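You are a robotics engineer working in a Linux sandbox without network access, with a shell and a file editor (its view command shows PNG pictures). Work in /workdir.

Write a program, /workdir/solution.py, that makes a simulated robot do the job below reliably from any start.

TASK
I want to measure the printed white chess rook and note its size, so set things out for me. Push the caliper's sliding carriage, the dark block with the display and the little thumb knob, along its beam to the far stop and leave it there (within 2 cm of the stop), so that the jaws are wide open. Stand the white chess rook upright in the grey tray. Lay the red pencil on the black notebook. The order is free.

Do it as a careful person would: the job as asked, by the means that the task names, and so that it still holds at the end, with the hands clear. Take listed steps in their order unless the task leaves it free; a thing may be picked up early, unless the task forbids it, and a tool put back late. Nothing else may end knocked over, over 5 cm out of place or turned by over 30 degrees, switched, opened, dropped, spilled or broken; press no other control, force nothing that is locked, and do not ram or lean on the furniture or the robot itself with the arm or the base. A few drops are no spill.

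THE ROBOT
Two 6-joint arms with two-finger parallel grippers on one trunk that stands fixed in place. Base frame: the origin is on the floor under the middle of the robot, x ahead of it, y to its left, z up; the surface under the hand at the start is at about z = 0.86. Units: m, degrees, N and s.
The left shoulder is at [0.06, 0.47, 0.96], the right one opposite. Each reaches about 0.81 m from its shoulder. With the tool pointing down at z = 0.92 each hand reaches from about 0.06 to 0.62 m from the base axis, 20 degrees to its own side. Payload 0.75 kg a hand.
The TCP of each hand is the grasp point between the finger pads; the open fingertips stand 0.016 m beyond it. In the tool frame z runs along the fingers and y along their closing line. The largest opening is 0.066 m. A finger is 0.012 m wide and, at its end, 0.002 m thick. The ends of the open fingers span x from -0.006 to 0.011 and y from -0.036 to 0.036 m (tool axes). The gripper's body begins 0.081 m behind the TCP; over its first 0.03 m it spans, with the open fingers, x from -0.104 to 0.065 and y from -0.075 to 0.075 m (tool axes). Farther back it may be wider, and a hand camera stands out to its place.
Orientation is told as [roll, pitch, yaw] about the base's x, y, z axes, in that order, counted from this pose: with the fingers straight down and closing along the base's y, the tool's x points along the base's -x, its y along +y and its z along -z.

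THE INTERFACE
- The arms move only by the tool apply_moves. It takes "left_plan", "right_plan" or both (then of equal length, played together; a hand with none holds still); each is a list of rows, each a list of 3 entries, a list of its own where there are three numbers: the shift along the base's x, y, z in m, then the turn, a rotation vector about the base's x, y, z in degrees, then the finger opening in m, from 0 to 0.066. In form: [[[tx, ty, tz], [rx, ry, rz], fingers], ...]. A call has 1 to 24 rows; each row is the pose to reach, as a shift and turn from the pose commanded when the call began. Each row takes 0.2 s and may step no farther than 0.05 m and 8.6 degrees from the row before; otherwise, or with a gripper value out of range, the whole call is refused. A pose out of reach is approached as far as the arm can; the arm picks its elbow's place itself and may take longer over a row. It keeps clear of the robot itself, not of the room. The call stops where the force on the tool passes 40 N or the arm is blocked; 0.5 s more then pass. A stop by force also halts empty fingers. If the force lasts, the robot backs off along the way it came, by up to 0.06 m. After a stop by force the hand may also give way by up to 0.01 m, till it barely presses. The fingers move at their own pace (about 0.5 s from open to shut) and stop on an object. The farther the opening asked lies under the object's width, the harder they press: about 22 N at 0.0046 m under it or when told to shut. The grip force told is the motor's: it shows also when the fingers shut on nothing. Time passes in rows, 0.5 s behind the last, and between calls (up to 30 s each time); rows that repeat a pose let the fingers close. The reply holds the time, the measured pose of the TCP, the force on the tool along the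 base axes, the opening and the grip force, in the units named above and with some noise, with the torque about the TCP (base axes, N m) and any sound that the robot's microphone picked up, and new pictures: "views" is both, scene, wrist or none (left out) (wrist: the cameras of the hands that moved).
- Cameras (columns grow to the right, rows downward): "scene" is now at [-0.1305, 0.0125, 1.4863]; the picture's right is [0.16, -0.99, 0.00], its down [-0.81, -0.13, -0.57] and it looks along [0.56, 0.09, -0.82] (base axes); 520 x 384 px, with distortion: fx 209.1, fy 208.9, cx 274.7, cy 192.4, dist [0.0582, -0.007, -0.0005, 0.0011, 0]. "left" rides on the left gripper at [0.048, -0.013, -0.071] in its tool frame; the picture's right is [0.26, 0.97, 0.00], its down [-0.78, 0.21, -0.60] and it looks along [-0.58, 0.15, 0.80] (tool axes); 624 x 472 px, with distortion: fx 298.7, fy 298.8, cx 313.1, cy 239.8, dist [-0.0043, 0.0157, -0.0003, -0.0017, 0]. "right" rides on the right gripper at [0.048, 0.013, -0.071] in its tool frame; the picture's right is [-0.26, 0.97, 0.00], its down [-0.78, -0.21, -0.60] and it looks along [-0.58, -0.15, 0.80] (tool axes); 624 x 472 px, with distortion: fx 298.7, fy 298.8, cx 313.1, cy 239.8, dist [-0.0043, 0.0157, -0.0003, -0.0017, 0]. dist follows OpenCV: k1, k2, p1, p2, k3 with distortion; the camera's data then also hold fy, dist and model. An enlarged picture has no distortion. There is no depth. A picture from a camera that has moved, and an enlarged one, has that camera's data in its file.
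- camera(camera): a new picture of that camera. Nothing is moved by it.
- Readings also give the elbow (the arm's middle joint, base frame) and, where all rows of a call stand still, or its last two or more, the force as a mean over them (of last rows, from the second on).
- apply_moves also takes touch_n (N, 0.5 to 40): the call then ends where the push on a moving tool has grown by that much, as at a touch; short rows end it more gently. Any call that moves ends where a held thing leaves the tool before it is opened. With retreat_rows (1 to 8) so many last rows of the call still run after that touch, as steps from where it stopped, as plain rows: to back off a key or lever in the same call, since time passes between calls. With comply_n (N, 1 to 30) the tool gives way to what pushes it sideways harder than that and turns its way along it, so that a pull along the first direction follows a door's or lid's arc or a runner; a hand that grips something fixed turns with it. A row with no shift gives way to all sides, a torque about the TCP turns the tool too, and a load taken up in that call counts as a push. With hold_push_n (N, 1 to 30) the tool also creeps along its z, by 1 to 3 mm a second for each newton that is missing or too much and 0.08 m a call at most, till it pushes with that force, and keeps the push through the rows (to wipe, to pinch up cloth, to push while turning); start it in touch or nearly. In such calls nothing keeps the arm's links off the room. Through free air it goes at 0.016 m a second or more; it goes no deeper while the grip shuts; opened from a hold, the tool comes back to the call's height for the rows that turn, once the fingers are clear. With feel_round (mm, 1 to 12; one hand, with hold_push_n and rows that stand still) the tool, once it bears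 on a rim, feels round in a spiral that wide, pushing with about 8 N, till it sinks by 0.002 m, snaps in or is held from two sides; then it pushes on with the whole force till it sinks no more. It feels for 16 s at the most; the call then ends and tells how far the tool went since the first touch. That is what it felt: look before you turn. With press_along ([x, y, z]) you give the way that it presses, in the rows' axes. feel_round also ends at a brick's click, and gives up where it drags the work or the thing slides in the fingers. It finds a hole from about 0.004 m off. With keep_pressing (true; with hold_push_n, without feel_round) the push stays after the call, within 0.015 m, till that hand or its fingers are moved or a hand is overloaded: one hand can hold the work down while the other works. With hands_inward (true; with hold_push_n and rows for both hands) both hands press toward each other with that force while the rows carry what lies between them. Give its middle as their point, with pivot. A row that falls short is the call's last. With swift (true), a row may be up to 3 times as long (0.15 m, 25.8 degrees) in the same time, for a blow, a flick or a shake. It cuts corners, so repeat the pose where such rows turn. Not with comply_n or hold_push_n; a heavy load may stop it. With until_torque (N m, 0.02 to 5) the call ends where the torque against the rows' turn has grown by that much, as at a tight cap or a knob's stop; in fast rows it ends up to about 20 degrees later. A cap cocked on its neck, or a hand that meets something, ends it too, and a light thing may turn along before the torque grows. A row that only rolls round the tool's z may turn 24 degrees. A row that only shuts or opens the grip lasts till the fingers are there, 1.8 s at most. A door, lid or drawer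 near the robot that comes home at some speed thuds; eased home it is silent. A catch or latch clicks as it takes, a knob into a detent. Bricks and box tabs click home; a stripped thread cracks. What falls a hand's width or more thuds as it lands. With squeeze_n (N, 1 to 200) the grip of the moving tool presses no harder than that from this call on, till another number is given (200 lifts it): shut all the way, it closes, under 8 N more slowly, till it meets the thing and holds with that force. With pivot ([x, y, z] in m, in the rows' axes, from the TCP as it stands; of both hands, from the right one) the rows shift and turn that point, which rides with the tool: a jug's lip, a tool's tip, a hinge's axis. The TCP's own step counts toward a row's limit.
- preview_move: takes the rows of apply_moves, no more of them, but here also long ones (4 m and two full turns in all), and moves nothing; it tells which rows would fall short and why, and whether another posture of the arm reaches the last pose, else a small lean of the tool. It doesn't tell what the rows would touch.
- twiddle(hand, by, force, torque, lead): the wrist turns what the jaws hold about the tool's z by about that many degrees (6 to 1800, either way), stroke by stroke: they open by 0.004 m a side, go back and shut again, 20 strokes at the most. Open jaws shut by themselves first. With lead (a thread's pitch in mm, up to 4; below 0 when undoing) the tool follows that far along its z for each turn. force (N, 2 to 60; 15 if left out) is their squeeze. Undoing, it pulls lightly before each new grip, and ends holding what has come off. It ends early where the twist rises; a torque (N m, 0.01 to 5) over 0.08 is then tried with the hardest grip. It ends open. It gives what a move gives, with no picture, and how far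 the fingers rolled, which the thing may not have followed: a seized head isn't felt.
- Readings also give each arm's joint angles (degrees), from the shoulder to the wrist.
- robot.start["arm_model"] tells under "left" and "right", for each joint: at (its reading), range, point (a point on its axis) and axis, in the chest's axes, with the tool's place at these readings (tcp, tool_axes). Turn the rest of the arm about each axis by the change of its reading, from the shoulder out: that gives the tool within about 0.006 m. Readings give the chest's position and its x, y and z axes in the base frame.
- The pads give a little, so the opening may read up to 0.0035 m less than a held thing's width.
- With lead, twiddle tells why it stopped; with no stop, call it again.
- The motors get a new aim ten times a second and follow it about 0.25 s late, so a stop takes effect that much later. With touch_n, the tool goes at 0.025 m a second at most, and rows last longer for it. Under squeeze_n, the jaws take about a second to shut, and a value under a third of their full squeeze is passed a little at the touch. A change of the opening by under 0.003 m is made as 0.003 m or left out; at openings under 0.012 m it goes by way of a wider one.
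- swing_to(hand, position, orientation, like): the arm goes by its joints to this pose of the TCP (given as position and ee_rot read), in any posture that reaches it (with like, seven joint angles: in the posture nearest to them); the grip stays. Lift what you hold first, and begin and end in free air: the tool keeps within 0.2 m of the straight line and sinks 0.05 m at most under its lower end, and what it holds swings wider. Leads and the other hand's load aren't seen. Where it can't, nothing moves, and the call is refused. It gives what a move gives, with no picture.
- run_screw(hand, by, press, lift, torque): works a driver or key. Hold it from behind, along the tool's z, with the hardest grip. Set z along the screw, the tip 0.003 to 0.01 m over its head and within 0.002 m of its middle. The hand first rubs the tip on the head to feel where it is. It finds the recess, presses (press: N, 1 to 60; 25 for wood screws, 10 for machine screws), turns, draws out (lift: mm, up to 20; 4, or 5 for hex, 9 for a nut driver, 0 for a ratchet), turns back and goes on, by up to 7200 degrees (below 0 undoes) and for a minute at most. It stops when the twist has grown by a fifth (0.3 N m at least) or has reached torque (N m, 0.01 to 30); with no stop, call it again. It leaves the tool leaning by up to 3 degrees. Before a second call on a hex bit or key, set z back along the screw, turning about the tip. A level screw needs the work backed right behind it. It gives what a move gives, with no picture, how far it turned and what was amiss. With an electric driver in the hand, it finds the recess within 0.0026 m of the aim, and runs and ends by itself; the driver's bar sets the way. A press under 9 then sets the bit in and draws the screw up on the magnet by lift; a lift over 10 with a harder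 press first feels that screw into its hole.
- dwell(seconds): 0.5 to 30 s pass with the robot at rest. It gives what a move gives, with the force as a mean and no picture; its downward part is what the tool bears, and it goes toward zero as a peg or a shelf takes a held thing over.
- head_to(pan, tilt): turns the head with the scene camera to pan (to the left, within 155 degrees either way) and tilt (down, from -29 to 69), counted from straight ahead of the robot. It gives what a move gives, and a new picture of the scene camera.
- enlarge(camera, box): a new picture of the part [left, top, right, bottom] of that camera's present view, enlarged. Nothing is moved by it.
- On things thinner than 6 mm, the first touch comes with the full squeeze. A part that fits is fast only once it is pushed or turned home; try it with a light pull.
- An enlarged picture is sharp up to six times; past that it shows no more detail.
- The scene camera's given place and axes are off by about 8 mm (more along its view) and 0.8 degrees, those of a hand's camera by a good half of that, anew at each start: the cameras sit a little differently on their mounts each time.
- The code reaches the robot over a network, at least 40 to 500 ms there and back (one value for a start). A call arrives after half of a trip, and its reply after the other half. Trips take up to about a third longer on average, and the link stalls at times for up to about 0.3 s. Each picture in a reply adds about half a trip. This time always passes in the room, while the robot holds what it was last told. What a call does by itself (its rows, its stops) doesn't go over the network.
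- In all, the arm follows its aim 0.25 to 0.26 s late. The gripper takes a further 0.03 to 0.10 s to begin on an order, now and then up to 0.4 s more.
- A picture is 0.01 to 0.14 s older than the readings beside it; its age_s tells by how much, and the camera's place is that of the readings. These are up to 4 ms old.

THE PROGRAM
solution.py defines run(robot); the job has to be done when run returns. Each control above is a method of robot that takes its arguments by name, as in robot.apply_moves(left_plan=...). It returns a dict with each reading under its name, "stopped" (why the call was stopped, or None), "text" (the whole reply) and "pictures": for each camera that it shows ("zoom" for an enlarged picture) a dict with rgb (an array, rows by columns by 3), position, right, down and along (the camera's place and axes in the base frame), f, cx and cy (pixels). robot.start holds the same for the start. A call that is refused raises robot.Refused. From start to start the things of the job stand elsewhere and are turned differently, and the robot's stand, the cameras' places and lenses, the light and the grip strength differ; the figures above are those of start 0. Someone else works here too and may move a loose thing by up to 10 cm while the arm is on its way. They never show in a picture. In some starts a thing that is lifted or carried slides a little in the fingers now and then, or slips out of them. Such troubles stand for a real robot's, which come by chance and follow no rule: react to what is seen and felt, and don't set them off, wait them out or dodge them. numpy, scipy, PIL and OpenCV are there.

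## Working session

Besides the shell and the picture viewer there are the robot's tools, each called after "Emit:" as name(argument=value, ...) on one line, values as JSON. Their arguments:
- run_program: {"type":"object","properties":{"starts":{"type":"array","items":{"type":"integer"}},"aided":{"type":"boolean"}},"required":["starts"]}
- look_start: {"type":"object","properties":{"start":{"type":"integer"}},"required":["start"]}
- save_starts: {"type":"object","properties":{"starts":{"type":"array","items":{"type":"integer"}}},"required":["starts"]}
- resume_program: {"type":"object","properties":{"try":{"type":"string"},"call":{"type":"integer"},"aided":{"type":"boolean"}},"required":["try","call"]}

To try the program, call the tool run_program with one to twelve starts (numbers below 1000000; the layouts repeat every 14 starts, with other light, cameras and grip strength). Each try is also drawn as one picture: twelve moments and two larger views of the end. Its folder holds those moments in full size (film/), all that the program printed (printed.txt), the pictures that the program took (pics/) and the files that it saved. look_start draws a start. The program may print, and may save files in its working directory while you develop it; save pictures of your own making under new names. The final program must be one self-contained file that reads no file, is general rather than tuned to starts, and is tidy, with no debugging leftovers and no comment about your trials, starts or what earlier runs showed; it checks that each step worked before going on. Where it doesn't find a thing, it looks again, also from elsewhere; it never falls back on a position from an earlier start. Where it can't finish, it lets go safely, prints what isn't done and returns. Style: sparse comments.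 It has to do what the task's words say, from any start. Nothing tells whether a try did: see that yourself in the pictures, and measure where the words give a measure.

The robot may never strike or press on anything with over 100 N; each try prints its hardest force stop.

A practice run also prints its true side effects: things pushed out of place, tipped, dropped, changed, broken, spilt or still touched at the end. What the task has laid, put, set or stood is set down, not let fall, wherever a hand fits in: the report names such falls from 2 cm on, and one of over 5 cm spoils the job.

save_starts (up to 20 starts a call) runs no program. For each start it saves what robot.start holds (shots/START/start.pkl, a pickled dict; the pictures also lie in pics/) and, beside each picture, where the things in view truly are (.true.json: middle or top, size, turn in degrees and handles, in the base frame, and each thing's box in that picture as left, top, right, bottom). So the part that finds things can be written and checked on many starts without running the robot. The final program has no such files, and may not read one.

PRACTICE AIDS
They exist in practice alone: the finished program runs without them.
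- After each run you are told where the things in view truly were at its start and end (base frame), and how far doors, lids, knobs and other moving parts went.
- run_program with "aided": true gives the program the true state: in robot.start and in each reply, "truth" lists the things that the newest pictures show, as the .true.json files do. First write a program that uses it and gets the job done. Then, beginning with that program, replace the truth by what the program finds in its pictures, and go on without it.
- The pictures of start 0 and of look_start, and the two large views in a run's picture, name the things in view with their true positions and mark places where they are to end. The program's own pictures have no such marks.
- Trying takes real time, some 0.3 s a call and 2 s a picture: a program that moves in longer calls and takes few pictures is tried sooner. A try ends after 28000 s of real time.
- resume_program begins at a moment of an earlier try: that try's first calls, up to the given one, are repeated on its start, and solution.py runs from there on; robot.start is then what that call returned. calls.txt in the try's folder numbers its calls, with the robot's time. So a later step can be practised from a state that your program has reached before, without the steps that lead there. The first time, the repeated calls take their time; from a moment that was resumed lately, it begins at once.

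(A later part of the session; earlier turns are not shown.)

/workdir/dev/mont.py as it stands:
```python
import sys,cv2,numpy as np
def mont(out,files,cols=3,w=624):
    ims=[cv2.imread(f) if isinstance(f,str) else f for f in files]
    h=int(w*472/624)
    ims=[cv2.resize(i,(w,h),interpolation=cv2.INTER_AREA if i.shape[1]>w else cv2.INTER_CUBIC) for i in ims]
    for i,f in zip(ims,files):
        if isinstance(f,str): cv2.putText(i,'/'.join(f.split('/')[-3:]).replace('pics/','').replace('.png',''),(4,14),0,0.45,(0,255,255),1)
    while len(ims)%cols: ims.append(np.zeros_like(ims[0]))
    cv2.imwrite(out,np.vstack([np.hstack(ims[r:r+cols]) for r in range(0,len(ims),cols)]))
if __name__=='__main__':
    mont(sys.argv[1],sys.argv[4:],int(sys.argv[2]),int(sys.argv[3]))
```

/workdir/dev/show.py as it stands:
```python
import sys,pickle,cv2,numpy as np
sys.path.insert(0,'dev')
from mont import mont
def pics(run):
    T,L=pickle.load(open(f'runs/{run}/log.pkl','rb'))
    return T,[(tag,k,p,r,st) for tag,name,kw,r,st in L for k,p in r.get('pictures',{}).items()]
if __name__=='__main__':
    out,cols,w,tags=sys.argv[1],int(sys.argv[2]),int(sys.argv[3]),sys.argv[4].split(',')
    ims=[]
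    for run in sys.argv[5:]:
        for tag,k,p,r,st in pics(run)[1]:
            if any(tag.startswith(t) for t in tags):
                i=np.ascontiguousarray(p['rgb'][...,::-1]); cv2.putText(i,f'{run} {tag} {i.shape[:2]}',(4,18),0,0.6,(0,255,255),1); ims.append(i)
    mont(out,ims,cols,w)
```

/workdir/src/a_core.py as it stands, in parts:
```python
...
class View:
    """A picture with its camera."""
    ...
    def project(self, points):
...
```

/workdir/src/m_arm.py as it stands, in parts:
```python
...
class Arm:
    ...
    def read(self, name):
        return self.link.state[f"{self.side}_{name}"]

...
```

View /workdir/v/a.png

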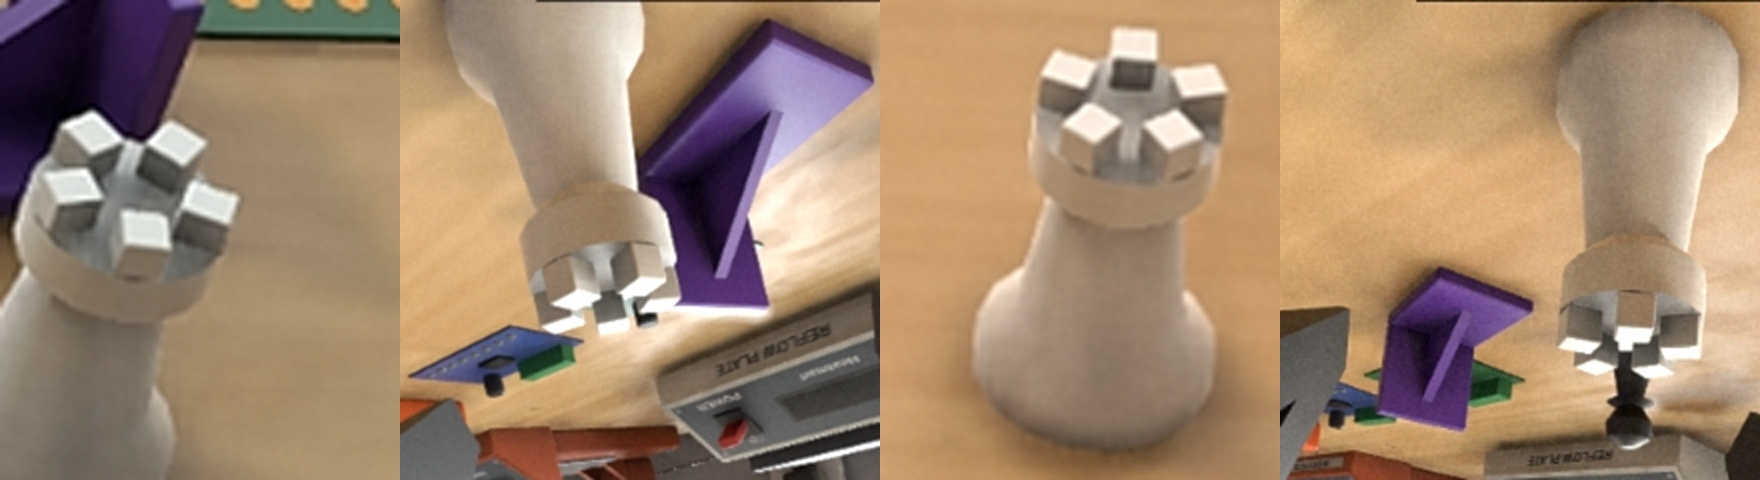

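Emit:
run_program(starts=[14,15,17,18,19,20,21,23,24,25,26,27], aided=true)

```text
start 14: the program ran to its end; ended at 77 s after 48 calls; force stops 0; side effects: none; picture: runs/007_start14/film.png
truly, at the start (base frame, m): caliper slider middle [0.323, -0.159, 0.868], slid to 0.0 (shut 0.0, open 0.12); chess rook middle [0.501, 0.023, 0.884], turned 158.0 degrees; parts tray top [0.553, 0.16, 0.864], turned 76.0 degrees; pencil middle [0.265, 0.093, 0.864], turned -138.0 degrees; notebook middle [0.377, 0.451, 0.866], turned 22.0 degrees; caliper middle [0.34, -0.095, 0.862], turned 90.0 degrees; soldering iron middle [0.591, 0.3, 0.899], turned -90.0 degrees; parts tray middle [0.553, 0.16, 0.874], turned 76.0 degrees; soldering iron rest middle [0.625, 0.3, 0.883], turned -90.0 degrees; kit cup middle [0.545, 0.47, 0.888], turned 90.0 degrees; corner bracket middle [0.515, -0.08, 0.88], turned 106.0 degrees; chess pawn middle [0.565, -0.035, 0.882], turned -55.0 degrees; bearing drawer middle [0.394, -0.005, 0.715], slid to 0.0 (shut 0.0, open 0.336); tinned lamp board middle [0.565, -0.15, 0.866], turned -86.0 degrees; nut cup middle [0.545, 0.58, 0.89], turned 90.0 degrees; solder reel middle [0.695, 0.43, 0.874], turned 90.0 degrees
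truly, at the end (base frame, m): caliper slider middle [0.323, -0.159, 0.868], slid to 0.0 (shut 0.0, open 0.12); chess rook middle [0.501, 0.023, 0.884], turned 158.0 degrees; parts tray top [0.553, 0.16, 0.864], turned 76.0 degrees; pencil middle [0.265, 0.093, 0.864], turned -138.0 degrees; notebook middle [0.377, 0.451, 0.866], turned 22.0 degrees; kit cup middle [0.545, 0.47, 0.888], turned 90.0 degrees; hand tool drawer middle [0.394, 0.485, 0.715], slid to 0.0 (shut 0.0, open 0.336); screw cup middle [0.545, 0.68, 0.89], turned 90.0 degrees; soldering iron middle [0.591, 0.3, 0.899], turned -90.0 degrees; mug middle [0.35, -0.582, 0.907], turned 90.0 degrees; soldering iron rest middle [0.625, 0.3, 0.883], turned -90.0 degrees; pliers middle [0.652, 0.598, 0.868], turned -85.0 degrees; solder reel middle [0.695, 0.43, 0.874], turned 90.0 degrees; parts tray middle [0.553, 0.16, 0.874], turned 76.0 degrees
truly, parts that move: caliper slider slides from 0 (shut) to 120 (open) mm: 0 at the start, 0 to 0 on the way, 0 at the end; bearing drawer slides from 0 (shut) to 336 (open) mm: 0 at the start, 0 to 0 on the way, 0 at the end; soldering station power switch turns from 0 (shut) to 44 (open) degrees: -0 at the start, -0 to -0 on the way, -0 at the end; soldering station heat dial turns from 0 (shut) to 120 (open) degrees: 0 at the start, 0 to 0 on the way, 0 at the end; reflow plate power switch turns from 0 (shut) to 44 (open) degrees: -0 at the start, -0 to -0 on the way, -0 at the end; pulley drawer slides from 0 (shut) to 336 (open) mm: 0 at the start, 0 to 0 on the way, 0 at the end; hand tool drawer slides from 0 (shut) to 336 (open) mm: 0 at the start, 0 to 0 on the way, 0 at the end; fume extractor power switch turns from 0 (shut) to 44 (open) degrees: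 -0 at the start, -0 to -0 on the way, -0 at the end

start 15: the program ran to its end; ended at 82 s after 54 calls; force stops 0; side effects: none; picture: runs/007_start15/film.png
truly, at the start (base frame, m): caliper slider middle [0.323, -0.209, 0.868], slid to 0.0 (shut 0.0, open 0.12); chess rook middle [0.545, -0.023, 0.884], turned 47.0 degrees; parts tray top [0.49, 0.173, 0.864], turned 1.0 degrees; pencil middle [0.34, 0.063, 0.864], turned -68.0 degrees; notebook middle [0.341, 0.45, 0.866], turned -140.0 degrees; caliper middle [0.34, -0.145, 0.862], turned 90.0 degrees; parts tray middle [0.49, 0.173, 0.874], turned 1.0 degrees; corner bracket middle [0.515, -0.13, 0.88], turned 106.0 degrees; soldering iron middle [0.591, 0.25, 0.899], turned -90.0 degrees; kit cup middle [0.545, 0.42, 0.888], turned 90.0 degrees; chess pawn middle [0.565, -0.085, 0.882], turned -55.0 degrees; soldering iron rest middle [0.625, 0.25, 0.883], turned -90.0 degrees; bearing drawer middle [0.394, -0.055, 0.715], slid to 0.0 (shut 0.0, open 0.336); tinned lamp board middle [0.565, -0.2, 0.866], turned -86.0 degrees; nut cup middle [0.545, 0.53, 0.89], turned 90.0 degrees; hand tool drawer middle [0.394, 0.435, 0.715], slid to 0.0 (shut 0.0, open 0.336)
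truly, at the end (base frame, m): caliper slider middle [0.323, -0.209, 0.868], slid to 0.0 (shut 0.0, open 0.12); chess rook middle [0.545, -0.023, 0.884], turned 47.0 degrees; parts tray top [0.49, 0.173, 0.864], turned 1.0 degrees; pencil middle [0.34, 0.063, 0.864], turned -68.0 degrees; notebook middle [0.341, 0.45, 0.866], turned -140.0 degrees; kit cup middle [0.545, 0.42, 0.888], turned 90.0 degrees; hand tool drawer middle [0.394, 0.435, 0.715], slid to 0.0 (shut 0.0, open 0.336); nut cup middle [0.545, 0.53, 0.89], turned 90.0 degrees; mug middle [0.35, -0.632, 0.907], turned 90.0 degrees; parts tray middle [0.49, 0.173, 0.874], turned 1.0 degrees; pliers middle [0.652, 0.548, 0.868], turned -85.0 degrees; soldering iron middle [0.591, 0.25, 0.899], turned -90.0 degrees; soldering iron rest middle [0.625, 0.25, 0.883], turned -90.0 degrees; solder reel middle [0.695, 0.38, 0.874], turned 90.0 degrees
truly, parts that move: caliper slider slides from 0 (shut) to 120 (open) mm: 0 at the start, 0 to 0 on the way, 0 at the end; bearing drawer slides from 0 (shut) to 336 (open) mm: 0 at the start, 0 to 0 on the way, 0 at the end; hand tool drawer slides from 0 (shut) to 336 (open) mm: 0 at the start, 0 to 0 on the way, 0 at the end; soldering station power switch turns from 0 (shut) to 44 (open) degrees: -0 at the start, -0 to -0 on the way, -0 at the end; soldering station heat dial turns from 0 (shut) to 120 (open) degrees: 0 at the start, 0 to 0 on the way, 0 at the end; reflow plate power switch turns from 0 (shut) to 44 (open) degrees: -0 at the start, -0 to -0 on the way, -0 at the end; pulley drawer slides from 0 (shut) to 336 (open) mm: 0 at the start, 0 to 0 on the way, 0 at the end

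start 17: the program ran to its end; ended at 85 s after 52 calls; force stops 0; side effects: none; picture: runs/007_start17/film.png
truly, at the start (base frame, m): caliper slider middle [0.323, -0.209, 0.868], slid to 0.0 (shut 0.0, open 0.12); chess rook middle [0.441, 0.013, 0.884], turned -116.0 degrees; parts tray top [0.502, 0.135, 0.864], turned 109.0 degrees; pencil middle [0.248, 0.061, 0.864], turned -105.0 degrees; notebook middle [0.358, 0.422, 0.866], turned -4.0 degrees; caliper middle [0.34, -0.145, 0.862], turned 90.0 degrees; corner bracket middle [0.515, -0.13, 0.88], turned 106.0 degrees; parts tray middle [0.502, 0.135, 0.874], turned 109.0 degrees; chess pawn middle [0.565, -0.085, 0.882], turned -55.0 degrees; bearing drawer middle [0.394, -0.055, 0.715], slid to 0.0 (shut 0.0, open 0.336); tinned lamp board middle [0.565, -0.2, 0.866], turned -86.0 degrees; soldering iron middle [0.591, 0.25, 0.899], turned -90.0 degrees; kit cup middle [0.545, 0.42, 0.888], turned 90.0 degrees; soldering iron rest middle [0.625, 0.25, 0.883], turned -90.0 degrees; pasted sensor board middle [0.565, -0.3, 0.866], turned -96.0 degrees
truly, at the end (base frame, m): caliper slider middle [0.323, -0.209, 0.868], slid to 0.0 (shut 0.0, open 0.12); chess rook middle [0.441, 0.013, 0.884], turned -116.0 degrees; parts tray top [0.502, 0.135, 0.864], turned 109.0 degrees; pencil middle [0.248, 0.061, 0.864], turned -105.0 degrees; notebook middle [0.358, 0.422, 0.866], turned -4.0 degrees; kit cup middle [0.545, 0.42, 0.888], turned 90.0 degrees; hand tool drawer middle [0.394, 0.435, 0.715], slid to 0.0 (shut 0.0, open 0.336); nut cup middle [0.545, 0.53, 0.89], turned 90.0 degrees; screw cup middle [0.545, 0.63, 0.89], turned 90.0 degrees; mug middle [0.35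, -0.632, 0.907], turned 90.0 degrees; soldering iron middle [0.591, 0.25, 0.899], turned -90.0 degrees; pliers middle [0.652, 0.548, 0.868], turned -85.0 degrees; soldering iron rest middle [0.625, 0.25, 0.883], turned -90.0 degrees; parts tray middle [0.502, 0.135, 0.874], turned 109.0 degrees; solder reel middle [0.695, 0.38, 0.874], turned 90.0 degrees
truly, parts that move: caliper slider slides from 0 (shut) to 120 (open) mm: 0 at the start, 0 to 0 on the way, 0 at the end; bearing drawer slides from 0 (shut) to 336 (open) mm: 0 at the start, 0 to 0 on the way, 0 at the end; soldering station power switch turns from 0 (shut) to 44 (open) degrees: -0 at the start, -0 to -0 on the way, -0 at the end; soldering station heat dial turns from 0 (shut) to 120 (open) degrees: 0 at the start, 0 to 0 on the way, 0 at the end; reflow plate power switch turns from 0 (shut) to 44 (open) degrees: -0 at the start, -0 to -0 on the way, -0 at the end; pulley drawer slides from 0 (shut) to 336 (open) mm: 0 at the start, 0 to 0 on the way, 0 at the end; hand tool drawer slides from 0 (shut) to 336 (open) mm: 0 at the start, 0 to 0 on the way, 0 at the end

start 18: the program ran to its end; ended at 82 s after 53 calls; force stops 0; side effects: none; picture: runs/007_start18/film.png
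truly, at the start (base frame, m): caliper slider middle [0.323, -0.209, 0.868], slid to 0.0 (shut 0.0, open 0.12); chess rook middle [0.457, -0.068, 0.884], turned 163.0 degrees; parts tray top [0.434, 0.061, 0.864], turned -106.0 degrees; pencil middle [0.439, 0.184, 0.864], turned 170.0 degrees; notebook middle [0.384, 0.457, 0.866], turned 4.0 degrees; caliper middle [0.34, -0.145, 0.862], turned 90.0 degrees; parts tray middle [0.434, 0.061, 0.874], turned -106.0 degrees; corner bracket middle [0.515, -0.13, 0.88], turned 106.0 degrees; chess pawn middle [0.565, -0.085, 0.882], turned -55.0 degrees; bearing drawer middle [0.394, -0.055, 0.715], slid to 0.0 (shut 0.0, open 0.336); tinned lamp board middle [0.565, -0.2, 0.866], turned -86.0 degrees; soldering iron middle [0.591, 0.25, 0.899], turned -90.0 degrees; soldering iron rest middle [0.625, 0.25, 0.883], turned -90.0 degrees; kit cup middle [0.545, 0.42, 0.888], turned 90.0 degrees; pasted sensor board middle [0.565, -0.3, 0.866], turned -96.0 degrees
truly, at the end (base frame, m): caliper slider middle [0.323, -0.209, 0.868], slid to 0.0 (shut 0.0, open 0.12); chess rook middle [0.457, -0.068, 0.884], turned 163.0 degrees; parts tray top [0.434, 0.061, 0.864], turned -106.0 degrees; pencil middle [0.439, 0.184, 0.864], turned 170.0 degrees; notebook middle [0.384, 0.457, 0.866], turned 4.0 degrees; kit cup middle [0.545, 0.42, 0.888], turned 90.0 degrees; nut cup middle [0.545, 0.53, 0.89], turned 90.0 degrees; hand tool drawer middle [0.394, 0.435, 0.715], slid to 0.0 (shut 0.0, open 0.336); screw cup middle [0.545, 0.63, 0.89], turned 90.0 degrees; pliers middle [0.652, 0.549, 0.868], turned -85.0 degrees; mug middle [0.35, -0.632, 0.907], turned 90.0 degrees; soldering iron middle [0.591, 0.25, 0.899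], turned -90.0 degrees; soldering iron rest middle [0.625, 0.25, 0.883], turned -90.0 degrees; solder reel middle [0.695, 0.38, 0.874], turned 90.0 degrees; parts tray middle [0.434, 0.061, 0.874], turned -106.0 degrees; fume extractor fan middle [0.819, 0.5, 1.005], turned to 0.0 degrees (shut 0.0, open 360.0)
truly, parts that move: caliper slider slides from 0 (shut) to 120 (open) mm: 0 at the start, 0 to 0 on the way, 0 at the end; bearing drawer slides from 0 (shut) to 336 (open) mm: 0 at the start, 0 to 0 on the way, 0 at the end; soldering station heat dial turns from 0 (shut) to 120 (open) degrees: 0 at the start, 0 to 0 on the way, 0 at the end; reflow plate power switch turns from 0 (shut) to 44 (open) degrees: -0 at the start, -0 to -0 on the way, -0 at the end; soldering station power switch turns from 0 (shut) to 44 (open) degrees: -0 at the start, -0 to -0 on the way, -0 at the end; pulley drawer slides from 0 (shut) to 336 (open) mm: 0 at the start, 0 to 0 on the way, 0 at the end; hand tool drawer slides from 0 (shut) to 336 (open) mm: 0 at the start, 0 to 0 on the way, 0 at the end; fume extractor fan turns from 0 (shut) to 360 (open) degrees: 0 at the start, 0 to 0 on the way, 0 at the end

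start 19: the program ran to its end; ended at 85 s after 55 calls; force stops 0; side effects: none; picture: runs/007_start19/film.png
truly, at the start (base frame, m): caliper slider middle [0.323, -0.209, 0.868], slid to 0.0 (shut 0.0, open 0.12); chess rook middle [0.407, -0.031, 0.884], turned -48.0 degrees; parts tray top [0.582, 0.075, 0.864], turned -99.0 degrees; pencil middle [0.423, 0.145, 0.864], turned -63.0 degrees; notebook middle [0.379, 0.492, 0.866], turned 176.0 degrees; caliper middle [0.34, -0.145, 0.862], turned 90.0 degrees; corner bracket middle [0.515, -0.13, 0.88], turned 106.0 degrees; chess pawn middle [0.565, -0.085, 0.882], turned -55.0 degrees; bearing drawer middle [0.394, -0.055, 0.715], slid to 0.0 (shut 0.0, open 0.336); tinned lamp board middle [0.565, -0.2, 0.866], turned -86.0 degrees; parts tray middle [0.582, 0.075, 0.874], turned -99.0 degrees; pasted sensor board middle [0.565, -0.3, 0.866], turned -96.0 degrees; soldering iron middle [0.591, 0.25, 0.899], turned -90.0 degrees; kit cup middle [0.545, 0.42, 0.888], turned 90.0 degrees; soldering iron rest middle [0.625, 0.25, 0.883], turned -90.0 degrees
truly, at the end (base frame, m): caliper slider middle [0.323, -0.209, 0.868], slid to 0.0 (shut 0.0, open 0.12); chess rook middle [0.407, -0.031, 0.884], turned -48.0 degrees; parts tray top [0.582, 0.075, 0.864], turned -99.0 degrees; pencil middle [0.359, 0.122, 0.864], turned -71.0 degrees; notebook middle [0.379, 0.492, 0.866], turned 176.0 degrees; nut cup middle [0.545, 0.53, 0.89], turned 90.0 degrees; kit cup middle [0.545, 0.42, 0.888], turned 90.0 degrees; hand tool drawer middle [0.394, 0.435, 0.715], slid to 0.0 (shut 0.0, open 0.336); screw cup middle [0.545, 0.63, 0.89], turned 90.0 degrees; pliers middle [0.652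, 0.548, 0.868], turned -85.0 degrees; mug middle [0.35, -0.632, 0.907], turned 90.0 degrees; solder reel middle [0.695, 0.38, 0.874], turned 90.0 degrees; soldering iron middle [0.591, 0.25, 0.899], turned -90.0 degrees; soldering iron rest middle [0.625, 0.25, 0.883], turned -90.0 degrees; fume extractor fan middle [0.819, 0.5, 1.005], turned to 0.0 degrees (shut 0.0, open 360.0)
truly, parts that move: caliper slider slides from 0 (shut) to 120 (open) mm: 0 at the start, 0 to 0 on the way, 0 at the end; bearing drawer slides from 0 (shut) to 336 (open) mm: 0 at the start, 0 to 0 on the way, 0 at the end; soldering station power switch turns from 0 (shut) to 44 (open) degrees: -0 at the start, -0 to -0 on the way, -0 at the end; soldering station heat dial turns from 0 (shut) to 120 (open) degrees: 0 at the start, 0 to 0 on the way, 0 at the end; reflow plate power switch turns from 0 (shut) to 44 (open) degrees: -0 at the start, -0 to -0 on the way, -0 at the end; pulley drawer slides from 0 (shut) to 336 (open) mm: 0 at the start, 0 to 0 on the way, 0 at the end; hand tool drawer slides from 0 (shut) to 336 (open) mm: 0 at the start, 0 to 0 on the way, 0 at the end; fume extractor fan turns from 0 (shut) to 360 (open) degrees: 0 at the start, 0 to 0 on the way, 0 at the end

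start 20: the program ran to its end; ended at 90 s after 51 calls; force stops 0; side effects: none; picture: runs/007_start20/film.png
truly, at the start (base frame, m): caliper slider middle [0.323, -0.159, 0.868], slid to 0.0 (shut 0.0, open 0.12); chess rook middle [0.434, -0.019, 0.884], turned -172.0 degrees; parts tray top [0.46, 0.059, 0.864], turned 0.0 degrees; pencil middle [0.39, 0.168, 0.864], turned -16.0 degrees; notebook middle [0.332, 0.362, 0.866], turned -66.0 degrees; caliper middle [0.34, -0.095, 0.862], turned 90.0 degrees; soldering iron middle [0.591, 0.3, 0.899], turned -90.0 degrees; kit cup middle [0.545, 0.47, 0.888], turned 90.0 degrees; soldering iron rest middle [0.625, 0.3, 0.883], turned -90.0 degrees; parts tray middle [0.46, 0.059, 0.874], turned 0.0 degrees; corner bracket middle [0.515, -0.08, 0.88], turned 106.0 degrees; chess pawn middle [0.565, -0.035, 0.882], turned -55.0 degrees; nut cup middle [0.545, 0.58, 0.89], turned 90.0 degrees; solder reel middle [0.695, 0.43, 0.874], turned 90.0 degrees; tinned lamp board middle [0.565, -0.15, 0.866], turned -86.0 degrees; bearing drawer middle [0.394, -0.005, 0.715], slid to 0.0 (shut 0.0, open 0.336)
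truly, at the end (base frame, m): caliper slider middle [0.323, -0.159, 0.868], slid to 0.0 (shut 0.0, open 0.12); chess rook middle [0.434, -0.019, 0.884], turned -172.0 degrees; parts tray top [0.46, 0.059, 0.864], turned 0.0 degrees; pencil middle [0.39, 0.168, 0.864], turned -16.0 degrees; notebook middle [0.332, 0.362, 0.866], turned -66.0 degrees; kit cup middle [0.545, 0.47, 0.888], turned 90.0 degrees; hand tool drawer middle [0.394, 0.485, 0.715], slid to 0.0 (shut 0.0, open 0.336); mug middle [0.35, -0.582, 0.907], turned 90.0 degrees; soldering iron middle [0.591, 0.3, 0.899], turned -90.0 degrees; soldering iron rest middle [0.625, 0.3, 0.883], turned -90.0 degrees; nut cup middle [0.545, 0.58, 0.89], turned 90.0 degrees; parts tray middle [0.46, 0.059, 0.874], turned 0.0 degrees; solder reel middle [0.695, 0.43, 0.874], turned 90.0 degrees; screw cup middle [0.545, 0.68, 0.89], turned 90.0 degrees; pliers middle [0.652, 0.599, 0.868], turned -85.0 degrees; bearing drawer middle [0.394, -0.005, 0.715], slid to 0.0 (shut 0.0, open 0.336)
truly, parts that move: caliper slider slides from 0 (shut) to 120 (open) mm: 0 at the start, 0 to 0 on the way, 0 at the end; bearing drawer slides from 0 (shut) to 336 (open) mm: 0 at the start, 0 to 0 on the way, 0 at the end; soldering station heat dial turns from 0 (shut) to 120 (open) degrees: 0 at the start, 0 to 0 on the way, 0 at the end; soldering station power switch turns from 0 (shut) to 44 (open) degrees: -0 at the start, -0 to -0 on the way, -0 at the end; reflow plate power switch turns from 0 (shut) to 44 (open) degrees: -0 at the start, -0 to -0 on the way, -0 at the end; pulley drawer slides from 0 (shut) to 336 (open) mm: 0 at the start, 0 to 0 on the way, 0 at the end; hand tool drawer slides from 0 (shut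) to 336 (open) mm: 0 at the start, 0 to 0 on the way, 0 at the end

start 21: the program ran to its end; ended at 86 s after 49 calls; force stops 0; side effects: none; picture: runs/007_start21/film.png
truly, at the start (base frame, m): caliper slider middle [0.323, -0.209, 0.868], slid to 0.0 (shut 0.0, open 0.12); chess rook middle [0.448, 0.082, 0.884], turned -80.0 degrees; parts tray top [0.59, 0.1, 0.864], turned -179.0 degrees; pencil middle [0.436, 0.175, 0.864], turned -172.0 degrees; notebook middle [0.363, 0.409, 0.866], turned 90.0 degrees; caliper middle [0.34, -0.145, 0.862], turned 90.0 degrees; corner bracket middle [0.515, -0.13, 0.88], turned 106.0 degrees; soldering iron middle [0.591, 0.25, 0.899], turned -90.0 degrees; kit cup middle [0.545, 0.42, 0.888], turned 90.0 degrees; parts tray middle [0.59, 0.1, 0.874], turned -179.0 degrees; soldering iron rest middle [0.625, 0.25, 0.883], turned -90.0 degrees; chess pawn middle [0.565, -0.085, 0.882], turned -55.0 degrees; bearing drawer middle [0.394, -0.055, 0.715], slid to 0.0 (shut 0.0, open 0.336); tinned lamp board middle [0.565, -0.2, 0.866], turned -86.0 degrees; nut cup middle [0.545, 0.53, 0.89], turned 90.0 degrees; hand tool drawer middle [0.394, 0.435, 0.715], slid to 0.0 (shut 0.0, open 0.336)
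truly, at the end (base frame, m): caliper slider middle [0.323, -0.209, 0.868], slid to 0.0 (shut 0.0, open 0.12); chess rook middle [0.448, 0.082, 0.884], turned -80.0 degrees; parts tray top [0.59, 0.1, 0.864], turned -179.0 degrees; pencil middle [0.436, 0.175, 0.864], turned -172.0 degrees; notebook middle [0.363, 0.409, 0.866], turned 90.0 degrees; kit cup middle [0.545, 0.42, 0.888], turned 90.0 degrees; hand tool drawer middle [0.394, 0.435, 0.715], slid to 0.0 (shut 0.0, open 0.336); nut cup middle [0.545, 0.53, 0.89], turned 90.0 degrees; screw cup middle [0.545, 0.63, 0.89], turned 90.0 degrees; mug middle [0.35, -0.632, 0.907], turned 90.0 degrees; soldering iron middle [0.591, 0.25, 0.899], turned -90.0 degrees; soldering iron rest middle [0.625, 0.25, 0.883], turned -90.0 degrees; pliers middle [0.652, 0.548, 0.868], turned -85.0 degrees; solder reel middle [0.695, 0.38, 0.874], turned 90.0 degrees; parts tray middle [0.59, 0.1, 0.874], turned -179.0 degrees
truly, parts that move: caliper slider slides from 0 (shut) to 120 (open) mm: 0 at the start, 0 to 0 on the way, 0 at the end; bearing drawer slides from 0 (shut) to 336 (open) mm: 0 at the start, 0 to 0 on the way, 0 at the end; hand tool drawer slides from 0 (shut) to 336 (open) mm: 0 at the start, 0 to 0 on the way, 0 at the end; soldering station power switch turns from 0 (shut) to 44 (open) degrees: -0 at the start, -0 to -0 on the way, -0 at the end; soldering station heat dial turns from 0 (shut) to 120 (open) degrees: 0 at the start, 0 to 0 on the way, 0 at the end; reflow plate power switch turns from 0 (shut) to 44 (open) degrees: -0 at the start, -0 to -0 on the way, -0 at the end; pulley drawer slides from 0 (shut) to 336 (open) mm: 0 at the start, 0 to 0 on the way, 0 at the end; fume extractor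 power switch turns from 0 (shut) to 44 (open) degrees: -0 at the start, -0 to -0 on the way, -0 at the end

start 23: the program ran to its end; ended at 80 s after 49 calls; force stops 0; side effects: none; picture: runs/007_start23/film.png
truly, at the start (base frame, m): caliper slider middle [0.323, -0.209, 0.868], slid to 0.0 (shut 0.0, open 0.12); chess rook middle [0.48, -0.058, 0.884], turned 166.0 degrees; parts tray top [0.565, 0.121, 0.864], turned 86.0 degrees; pencil middle [0.301, 0.112, 0.864], turned 74.0 degrees; notebook middle [0.319, 0.328, 0.866], turned 105.0 degrees; caliper middle [0.34, -0.145, 0.862], turned 90.0 degrees; parts tray middle [0.565, 0.121, 0.874], turned 86.0 degrees; corner bracket middle [0.515, -0.13, 0.88], turned 106.0 degrees; soldering iron middle [0.591, 0.25, 0.899], turned -90.0 degrees; chess pawn middle [0.565, -0.085, 0.882], turned -55.0 degrees; soldering iron rest middle [0.625, 0.25, 0.883], turned -90.0 degrees; kit cup middle [0.545, 0.42, 0.888], turned 90.0 degrees; tinned lamp board middle [0.565, -0.2, 0.866], turned -86.0 degrees; bearing drawer middle [0.394, -0.055, 0.715], slid to 0.0 (shut 0.0, open 0.336); soldering station power switch middle [0.717, 0.057, 0.913], turned to -0.0 degrees (shut 0.0, open 44.0); pasted sensor board middle [0.565, -0.3, 0.866], turned -96.0 degrees
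truly, at the end (base frame, m): caliper slider middle [0.323, -0.209, 0.868], slid to 0.0 (shut 0.0, open 0.12); chess rook middle [0.48, -0.058, 0.884], turned 166.0 degrees; parts tray top [0.565, 0.121, 0.864], turned 86.0 degrees; pencil middle [0.301, 0.112, 0.864], turned 74.0 degrees; notebook middle [0.319, 0.328, 0.866], turned 105.0 degrees; kit cup middle [0.545, 0.42, 0.888], turned 90.0 degrees; hand tool drawer middle [0.394, 0.435, 0.715], slid to 0.0 (shut 0.0, open 0.336); mug middle [0.35, -0.632, 0.907], turned 90.0 degrees; nut cup middle [0.545, 0.53, 0.89], turned 90.0 degrees; soldering iron middle [0.591, 0.25, 0.899], turned -90.0 degrees; soldering iron rest middle [0.625, 0.25, 0.883], turned -90.0 degrees; parts tray middle [0.565, 0.121, 0.874], turned 86.0 degrees; solder reel middle [0.695, 0.38, 0.874], turned 90.0 degrees; pliers middle [0.652, 0.548, 0.868], turned -85.0 degrees; bearing drawer middle [0.394, -0.055, 0.715], slid to 0.0 (shut 0.0, open 0.336)
truly, parts that move: caliper slider slides from 0 (shut) to 120 (open) mm: 0 at the start, 0 to 0 on the way, 0 at the end; bearing drawer slides from 0 (shut) to 336 (open) mm: 0 at the start, 0 to 0 on the way, 0 at the end; soldering station power switch turns from 0 (shut) to 44 (open) degrees: -0 at the start, -0 to -0 on the way, -0 at the end; soldering station heat dial turns from 0 (shut) to 120 (open) degrees: 0 at the start, 0 to 0 on the way, 0 at the end; reflow plate power switch turns from 0 (shut) to 44 (open) degrees: -0 at the start, -0 to -0 on the way, -0 at the end; pulley drawer slides from 0 (shut) to 336 (open) mm: 0 at the start, 0 to 0 on the way, 0 at the end; hand tool drawer slides from 0 (shut) to 336 (open) mm: 0 at the start, 0 to 0 on the way,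 0 at the end

start 24: the program ran to its end; ended at 84 s after 54 calls; force stops 0; side effects: none; picture: runs/007_start24/film.png
truly, at the start (base frame, m): caliper slider middle [0.323, -0.209, 0.868], slid to 0.0 (shut 0.0, open 0.12); chess rook middle [0.434, -0.096, 0.884], turned -104.0 degrees; parts tray top [0.502, 0.113, 0.864], turned -65.0 degrees; pencil middle [0.276, 0.206, 0.864], turned -160.0 degrees; notebook middle [0.353, 0.401, 0.866], turned -50.0 degrees; caliper middle [0.34, -0.145, 0.862], turned 90.0 degrees; parts tray middle [0.502, 0.113, 0.874], turned -65.0 degrees; corner bracket middle [0.515, -0.13, 0.88], turned 106.0 degrees; kit cup middle [0.545, 0.42, 0.888], turned 90.0 degrees; soldering iron middle [0.591, 0.25, 0.899], turned -90.0 degrees; chess pawn middle [0.565, -0.085, 0.882], turned -55.0 degrees; soldering iron rest middle [0.625, 0.25, 0.883], turned -90.0 degrees; bearing drawer middle [0.394, -0.055, 0.715], slid to 0.0 (shut 0.0, open 0.336); tinned lamp board middle [0.565, -0.2, 0.866], turned -86.0 degrees; nut cup middle [0.545, 0.53, 0.89], turned 90.0 degrees; hand tool drawer middle [0.394, 0.435, 0.715], slid to 0.0 (shut 0.0, open 0.336)
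truly, at the end (base frame, m): caliper slider middle [0.323, -0.209, 0.868], slid to 0.0 (shut 0.0, open 0.12); chess rook middle [0.434, -0.096, 0.884], turned -104.0 degrees; parts tray top [0.502, 0.113, 0.864], turned -65.0 degrees; pencil middle [0.276, 0.206, 0.864], turned -160.0 degrees; notebook middle [0.353, 0.401, 0.866], turned -50.0 degrees; kit cup middle [0.545, 0.42, 0.888], turned 90.0 degrees; hand tool drawer middle [0.394, 0.435, 0.715], slid to 0.0 (shut 0.0, open 0.336); nut cup middle [0.545, 0.53, 0.89], turned 90.0 degrees; mug middle [0.35, -0.632, 0.907], turned 90.0 degrees; screw cup middle [0.545, 0.63, 0.89], turned 90.0 degrees; soldering iron middle [0.591, 0.25, 0.899], turned -90.0 degrees; soldering iron rest middle [0.625, 0.25, 0.883], turned -90.0 degrees; parts tray middle [0.502, 0.113, 0.874], turned -65.0 degrees; pliers middle [0.652, 0.549, 0.868], turned -85.0 degrees; solder reel middle [0.695, 0.38, 0.874], turned 90.0 degrees
truly, parts that move: caliper slider slides from 0 (shut) to 120 (open) mm: 0 at the start, 0 to 0 on the way, 0 at the end; bearing drawer slides from 0 (shut) to 336 (open) mm: 0 at the start, 0 to 0 on the way, 0 at the end; hand tool drawer slides from 0 (shut) to 336 (open) mm: 0 at the start, 0 to 0 on the way, 0 at the end; soldering station heat dial turns from 0 (shut) to 120 (open) degrees: 0 at the start, 0 to 0 on the way, 0 at the end; soldering station power switch turns from 0 (shut) to 44 (open) degrees: -0 at the start, -0 to -0 on the way, -0 at the end; reflow plate power switch turns from 0 (shut) to 44 (open) degrees: -0 at the start, -0 to -0 on the way, -0 at the end; pulley drawer slides from 0 (shut) to 336 (open) mm: 0 at the start, 0 to 0 on the way, 0 at the end; fume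 extractor power switch turns from 0 (shut) to 44 (open) degrees: -0 at the start, -0 to -0 on the way, -0 at the end

start 25: the program ran to its end; ended at 81 s after 55 calls; force stops 0; side effects: none; picture: runs/007_start25/film.png
truly, at the start (base frame, m): caliper slider middle [0.323, -0.159, 0.868], slid to 0.0 (shut 0.0, open 0.12); chess rook middle [0.418, 0.08, 0.884], turned 30.0 degrees; parts tray top [0.596, 0.196, 0.864], turned -168.0 degrees; pencil middle [0.3, 0.125, 0.864], turned 21.0 degrees; notebook middle [0.302, 0.375, 0.866], turned 50.0 degrees; caliper middle [0.34, -0.095, 0.862], turned 90.0 degrees; corner bracket middle [0.515, -0.08, 0.88], turned 106.0 degrees; parts tray middle [0.596, 0.196, 0.874], turned -168.0 degrees; soldering iron middle [0.591, 0.3, 0.899], turned -90.0 degrees; soldering iron rest middle [0.625, 0.3, 0.883], turned -90.0 degrees; kit cup middle [0.545, 0.47, 0.888], turned 90.0 degrees; chess pawn middle [0.565, -0.035, 0.882], turned -55.0 degrees; tinned lamp board middle [0.565, -0.15, 0.866], turned -86.0 degrees; bearing drawer middle [0.394, -0.005, 0.715], slid to 0.0 (shut 0.0, open 0.336); pasted sensor board middle [0.565, -0.25, 0.866], turned -96.0 degrees; nut cup middle [0.545, 0.58, 0.89], turned 90.0 degrees
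truly, at the end (base frame, m): caliper slider middle [0.323, -0.159, 0.868], slid to 0.0 (shut 0.0, open 0.12); chess rook middle [0.418, 0.08, 0.884], turned 30.0 degrees; parts tray top [0.596, 0.196, 0.864], turned -168.0 degrees; pencil middle [0.3, 0.125, 0.864], turned 21.0 degrees; notebook middle [0.302, 0.375, 0.866], turned 50.0 degrees; hand tool drawer middle [0.394, 0.485, 0.715], slid to 0.0 (shut 0.0, open 0.336); kit cup middle [0.545, 0.47, 0.888], turned 90.0 degrees; mug middle [0.35, -0.582, 0.907], turned 90.0 degrees; soldering iron middle [0.591, 0.3, 0.899], turned -90.0 degrees; soldering iron rest middle [0.625, 0.3, 0.883], turned -90.0 degrees; parts tray middle [0.596, 0.196, 0.874], turned -168.0 degrees; solder reel middle [0.695, 0.43, 0.874], turned 90.0 degrees; pliers middle [0.652, 0.598, 0.868], turned -85.0 degrees; bearing drawer middle [0.394, -0.005, 0.715], slid to 0.0 (shut 0.0, open 0.336); yellow idler wheel middle [0.555, -0.61, 0.868], turned -80.0 degrees
truly, parts that move: caliper slider slides from 0 (shut) to 120 (open) mm: 0 at the start, 0 to 0 on the way, 0 at the end; bearing drawer slides from 0 (shut) to 336 (open) mm: 0 at the start, 0 to 0 on the way, 0 at the end; soldering station power switch turns from 0 (shut) to 44 (open) degrees: -0 at the start, -0 to -0 on the way, -0 at the end; soldering station heat dial turns from 0 (shut) to 120 (open) degrees: 0 at the start, 0 to 0 on the way, 0 at the end; reflow plate power switch turns from 0 (shut) to 44 (open) degrees: -0 at the start, -0 to -0 on the way, -0 at the end; pulley drawer slides from 0 (shut) to 336 (open) mm: 0 at the start, 0 to 0 on the way, 0 at the end; hand tool drawer slides from 0 (shut) to 336 (open) mm: 0 at the start, 0 to 0 on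 the way, 0 at the end

start 26: the program ran to its end; ended at 81 s after 49 calls; force stops 0; side effects: none; picture: runs/007_start26/film.png
truly, at the start (base frame, m): caliper slider middle [0.323, -0.209, 0.868], slid to 0.0 (shut 0.0, open 0.12); chess rook middle [0.403, -0.036, 0.884], turned 162.0 degrees; parts tray top [0.561, 0.02, 0.864], turned -1.0 degrees; pencil middle [0.301, 0.158, 0.864], turned 20.0 degrees; notebook middle [0.274, 0.361, 0.866], turned 166.0 degrees; caliper middle [0.34, -0.145, 0.862], turned 90.0 degrees; corner bracket middle [0.515, -0.13, 0.88], turned 106.0 degrees; chess pawn middle [0.565, -0.085, 0.882], turned -55.0 degrees; parts tray middle [0.561, 0.02, 0.874], turned -1.0 degrees; bearing drawer middle [0.394, -0.055, 0.715], slid to 0.0 (shut 0.0, open 0.336); tinned lamp board middle [0.565, -0.2, 0.866], turned -86.0 degrees; soldering iron middle [0.591, 0.25, 0.899], turned -90.0 degrees; pasted sensor board middle [0.565, -0.3, 0.866], turned -96.0 degrees; kit cup middle [0.545, 0.42, 0.888], turned 90.0 degrees; soldering iron rest middle [0.625, 0.25, 0.883], turned -90.0 degrees
truly, at the end (base frame, m): caliper slider middle [0.323, -0.209, 0.868], slid to 0.0 (shut 0.0, open 0.12); chess rook middle [0.403, -0.036, 0.884], turned 162.0 degrees; parts tray top [0.561, 0.02, 0.864], turned -1.0 degrees; pencil middle [0.321, 0.078, 0.864], turned 11.0 degrees; notebook middle [0.274, 0.361, 0.866], turned 166.0 degrees; hand tool drawer middle [0.394, 0.435, 0.715], slid to 0.0 (shut 0.0, open 0.336); kit cup middle [0.545, 0.42, 0.888], turned 90.0 degrees; mug middle [0.35, -0.632, 0.907], turned 90.0 degrees; nut cup middle [0.545, 0.53, 0.89], turned 90.0 degrees; soldering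 iron middle [0.591, 0.25, 0.899], turned -90.0 degrees; soldering iron rest middle [0.625, 0.25, 0.883], turned -90.0 degrees; screw cup middle [0.545, 0.63, 0.89], turned 90.0 degrees; solder reel middle [0.695, 0.38, 0.874], turned 90.0 degrees; pliers middle [0.652, 0.549, 0.868], turned -85.0 degrees; parts tray middle [0.561, 0.02, 0.874], turned -1.0 degrees
truly, parts that move: caliper slider slides from 0 (shut) to 120 (open) mm: 0 at the start, 0 to 0 on the way, 0 at the end; bearing drawer slides from 0 (shut) to 336 (open) mm: 0 at the start, 0 to 0 on the way, 0 at the end; soldering station power switch turns from 0 (shut) to 44 (open) degrees: -0 at the start, -0 to -0 on the way, -0 at the end; soldering station heat dial turns from 0 (shut) to 120 (open) degrees: 0 at the start, 0 to 0 on the way, 0 at the end; reflow plate power switch turns from 0 (shut) to 44 (open) degrees: -0 at the start, -0 to -0 on the way, -0 at the end; pulley drawer slides from 0 (shut) to 336 (open) mm: 0 at the start, 0 to 0 on the way, 0 at the end; hand tool drawer slides from 0 (shut) to 336 (open) mm: 0 at the start, 0 to 0 on the way, 0 at the end

start 27: the program ran to its end; ended at 83 s after 50 calls; force stops 0; side effects: none; picture: runs/007_start27/film.png
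truly, at the start (base frame, m): caliper slider middle [0.323, -0.209, 0.868], slid to 0.0 (shut 0.0, open 0.12); chess rook middle [0.534, -0.009, 0.884], turned 137.0 degrees; parts tray top [0.629, 0.144, 0.864], turned 88.0 degrees; pencil middle [0.263, 0.072, 0.864], turned 85.0 degrees; notebook middle [0.377, 0.368, 0.866], turned -86.0 degrees; caliper middle [0.34, -0.145, 0.862], turned 90.0 degrees; corner bracket middle [0.515, -0.13, 0.88], turned 106.0 degrees; chess pawn middle [0.565, -0.085, 0.882], turned -55.0 degrees; bearing drawer middle [0.394, -0.055, 0.715], slid to 0.0 (shut 0.0, open 0.336); tinned lamp board middle [0.565, -0.2, 0.866], turned -86.0 degrees; pasted sensor board middle [0.565, -0.3, 0.866], turned -96.0 degrees; soldering iron middle [0.591, 0.25, 0.899], turned -90.0 degrees; parts tray middle [0.629, 0.144, 0.874], turned 88.0 degrees; soldering iron rest middle [0.625, 0.25, 0.883], turned -90.0 degrees
truly, at the end (base frame, m): caliper slider middle [0.323, -0.209, 0.868], slid to 0.0 (shut 0.0, open 0.12); chess rook middle [0.534, -0.009, 0.884], turned 137.0 degrees; parts tray top [0.629, 0.144, 0.864], turned 88.0 degrees; pencil middle [0.267, 0.011, 0.864], turned 84.0 degrees; notebook middle [0.377, 0.368, 0.866], turned -86.0 degrees; kit cup middle [0.545, 0.42, 0.888], turned 90.0 degrees; hand tool drawer middle [0.394, 0.435, 0.715], slid to 0.0 (shut 0.0, open 0.336); nut cup middle [0.545, 0.53, 0.89], turned 90.0 degrees; soldering iron middle [0.591, 0.25, 0.899], turned -90.0 degrees; soldering iron rest middle [0.625, 0.25, 0.883], turned -90.0 degrees; mug middle [0.35, -0.632, 0.907], turned 90.0 degrees; screw cup middle [0.545, 0.63, 0.89], turned 90.0 degrees; solder reel middle [0.695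, 0.38, 0.874], turned 90.0 degrees; parts tray middle [0.629, 0.144, 0.874], turned 88.0 degrees
truly, parts that move: caliper slider slides from 0 (shut) to 120 (open) mm: 0 at the start, 0 to 0 on the way, 0 at the end; bearing drawer slides from 0 (shut) to 336 (open) mm: 0 at the start, 0 to 0 on the way, 0 at the end; soldering station power switch turns from 0 (shut) to 44 (open) degrees: -0 at the start, -0 to -0 on the way, -0 at the end; soldering station heat dial turns from 0 (shut) to 120 (open) degrees: 0 at the start, 0 to 0 on the way, 0 at the end; reflow plate power switch turns from 0 (shut) to 44 (open) degrees: -0 at the start, -0 to -0 on the way, -0 at the end; pulley drawer slides from 0 (shut) to 336 (open) mm: 0 at the start, 0 to 0 on the way, 0 at the end; hand tool drawer slides from 0 (shut) to 336 (open) mm: 0 at the start, 0 to 0 on the way, 0 at the end; fume extractor power switch turns from 0 (shut) to 44 (open) degrees: -0 at the start, -0 to -0 on the way, -0 at the end
```

```bash
cd /workdir
cat > dev/t2.py <<'EOF'
import sys,glob; sys.path.insert(0,'dev')
exec(open('src/a_core.py').read())
from show import pics
def mosaic(pictures):
    f=max(p['f'] for p in pictures)
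    lo=np.min([-np.array([p['cx'],p['cy']])/p['f'] for p in pictures],0)
    hi=np.max([(np.array(p['rgb'].shape[1::-1])-[p['cx'],p['cy']])/p['f'] for p in pictures],0)
    size=tuple(int(k) for k in (hi-lo)*f); out=np.zeros((size[1],size[0],3),np.uint8)
    for p in sorted(pictures,key=lambda p:p['f']):
        k=f/p['f']; M=np.array([[k,0,-lo[0]*f-k*p['cx']],[0,k,-lo[1]*f-k*p['cy']]])
        cv2.warpAffine(p['rgb'],M,size,out,cv2.INTER_LINEAR,cv2.BORDER_TRANSPARENT)
    return dict(pictures[0],rgb=out,f=f,cx=-lo[0]*f,cy=-lo[1]*f)
RUNS=sorted(r.split('/')[1] for r in glob.glob('runs/00[67]_*'))
if __name__=='__main__':
  rows=[]
  for run in RUNS:
    T,P=pics(run); v=View(mosaic([p for t,k,p,r,s in P if t=='survey']))
    xs=np.arange(0.72,0.16,-0.002); ys=np.arange(0.62,-0.42,-0.002)
    u=v.project(np.stack(np.broadcast_arrays(xs[:,None],ys[None],0.86),-1)).astype(np.float32)
    o=cv2.remap(cv2.GaussianBlur(v.rgb,(0,0),0.8),u[...,0],u[...,1],cv2.INTER_LINEAR)
    l=np.log(o+12.); warm=l[...,0]-l[...,2]; red=l[...,0]-l[...,1]
    w0,r0=np.median(warm[80:230,120:]),np.median(red[80:230,120:])
    def at(X): 
        k=v.project(X).astype(int); c=np.log(v.rgb[k[1]-2:k[1]+3,k[0]-2:k[0]+3].reshape(-1,3).mean(0)+12); return np.round([c.mean()-np.median(l[80:230,120:].mean(-1)),c[0]-c[2]-w0,c[0]-c[1]-r0],2)
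    print(run,[int(p['f']) for t,k,p,r,s in P if t=='survey'],'wood',round(w0,2),round(r0,2),np.percentile(warm[150:230,250:]-w0,[10,90]).round(2),'book',at(np.array(T['notebook']['centre'])),'tray',at(np.array(T['parts tray']['centre'])))
    m=np.clip(np.stack([(w0-warm)*500,(red-r0)*600,(l.mean(-1)-np.median(l[80:230,120:].mean(-1)))*600],-1),0,255).astype(np.uint8)
    rows.append(np.hstack([o[...,::-1],m]))
  cv2.imwrite('v/a.png',np.vstack([np.hstack([rows[i],rows[j]]) for i,j in((0,9),(10,13))]))
EOF
python3 dev/t2.py
```

```text
006_start2 [592, 636, 653] wood 0.53 0.22 [-0.03  0.06] book [-0.42 -0.39 -0.14] tray [-0.24 -0.45 -0.17]
006_start8 [590, 639, 654] wood 0.43 0.15 [-0.03  0.04] book [-0.1  -0.37 -0.13] tray [-0.45 -0.43 -0.16]
007_start14 [585, 635, 625] wood 0.47 0.18 [-0.04  0.05] book [-0.16 -0.36 -0.13] tray [-0.35 -0.44 -0.17]
007_start15 [585, 635, 624] wood 0.53 0.22 [-0.03  0.05] book [-0.08 -0.37 -0.13] tray [-0.26 -0.47 -0.18]
007_start17 [585, 630, 624] wood 0.44 0.16 [-0.03  0.05] book [-0.1  -0.38 -0.13] tray [-0.49 -0.44 -0.17]
007_start18 [585, 628, 623] wood 0.42 0.15 [-0.07  0.07] book [-0.16 -0.35 -0.12] tray [-0.32 -0.42 -0.16]
007_start19 [584, 631, 627] wood 0.46 0.18 [-0.04  0.04] book [-0.18 -0.39 -0.14] tray [-0.41 -0.44 -0.16]
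007_start20 [584, 635, 625] wood 0.47 0.19 [-0.03  0.07] book [-0.15 -0.39 -0.14] tray [-0.23 -0.46 -0.18]
007_start21 [589, 632, 623] wood 0.47 0.17 [-0.03  0.04] book [-0.12 -0.36 -0.13] tray [-0.13 -0.48 -0.19]
007_start23 [585, 630, 622] wood 0.46 0.17 [-0.03  0.05] book [-0.2  -0.39 -0.14] tray [-0.34 -0.45 -0.17]
007_start24 [588, 635, 623] wood 0.42 0.15 [-0.03  0.05] book [-0.07 -0.39 -0.14] tray [-0.28 -0.44 -0.16]
007_start25 [584, 631, 622] wood 0.45 0.17 [-0.05  0.04] book [-0.11 -0.37 -0.14] tray [-0.36 -0.45 -0.17]
007_start26 [586, 630, 626] wood 0.49 0.18 [-0.04  0.05] book [-0.1  -0.38 -0.13] tray [-0.37 -0.45 -0.17]
007_start27 [585, 630, 624] wood 0.43 0.17 [-0.03  0.05] book [-0.19 -0.36 -0.13] tray [-0.78 -0.28 -0.07]
```

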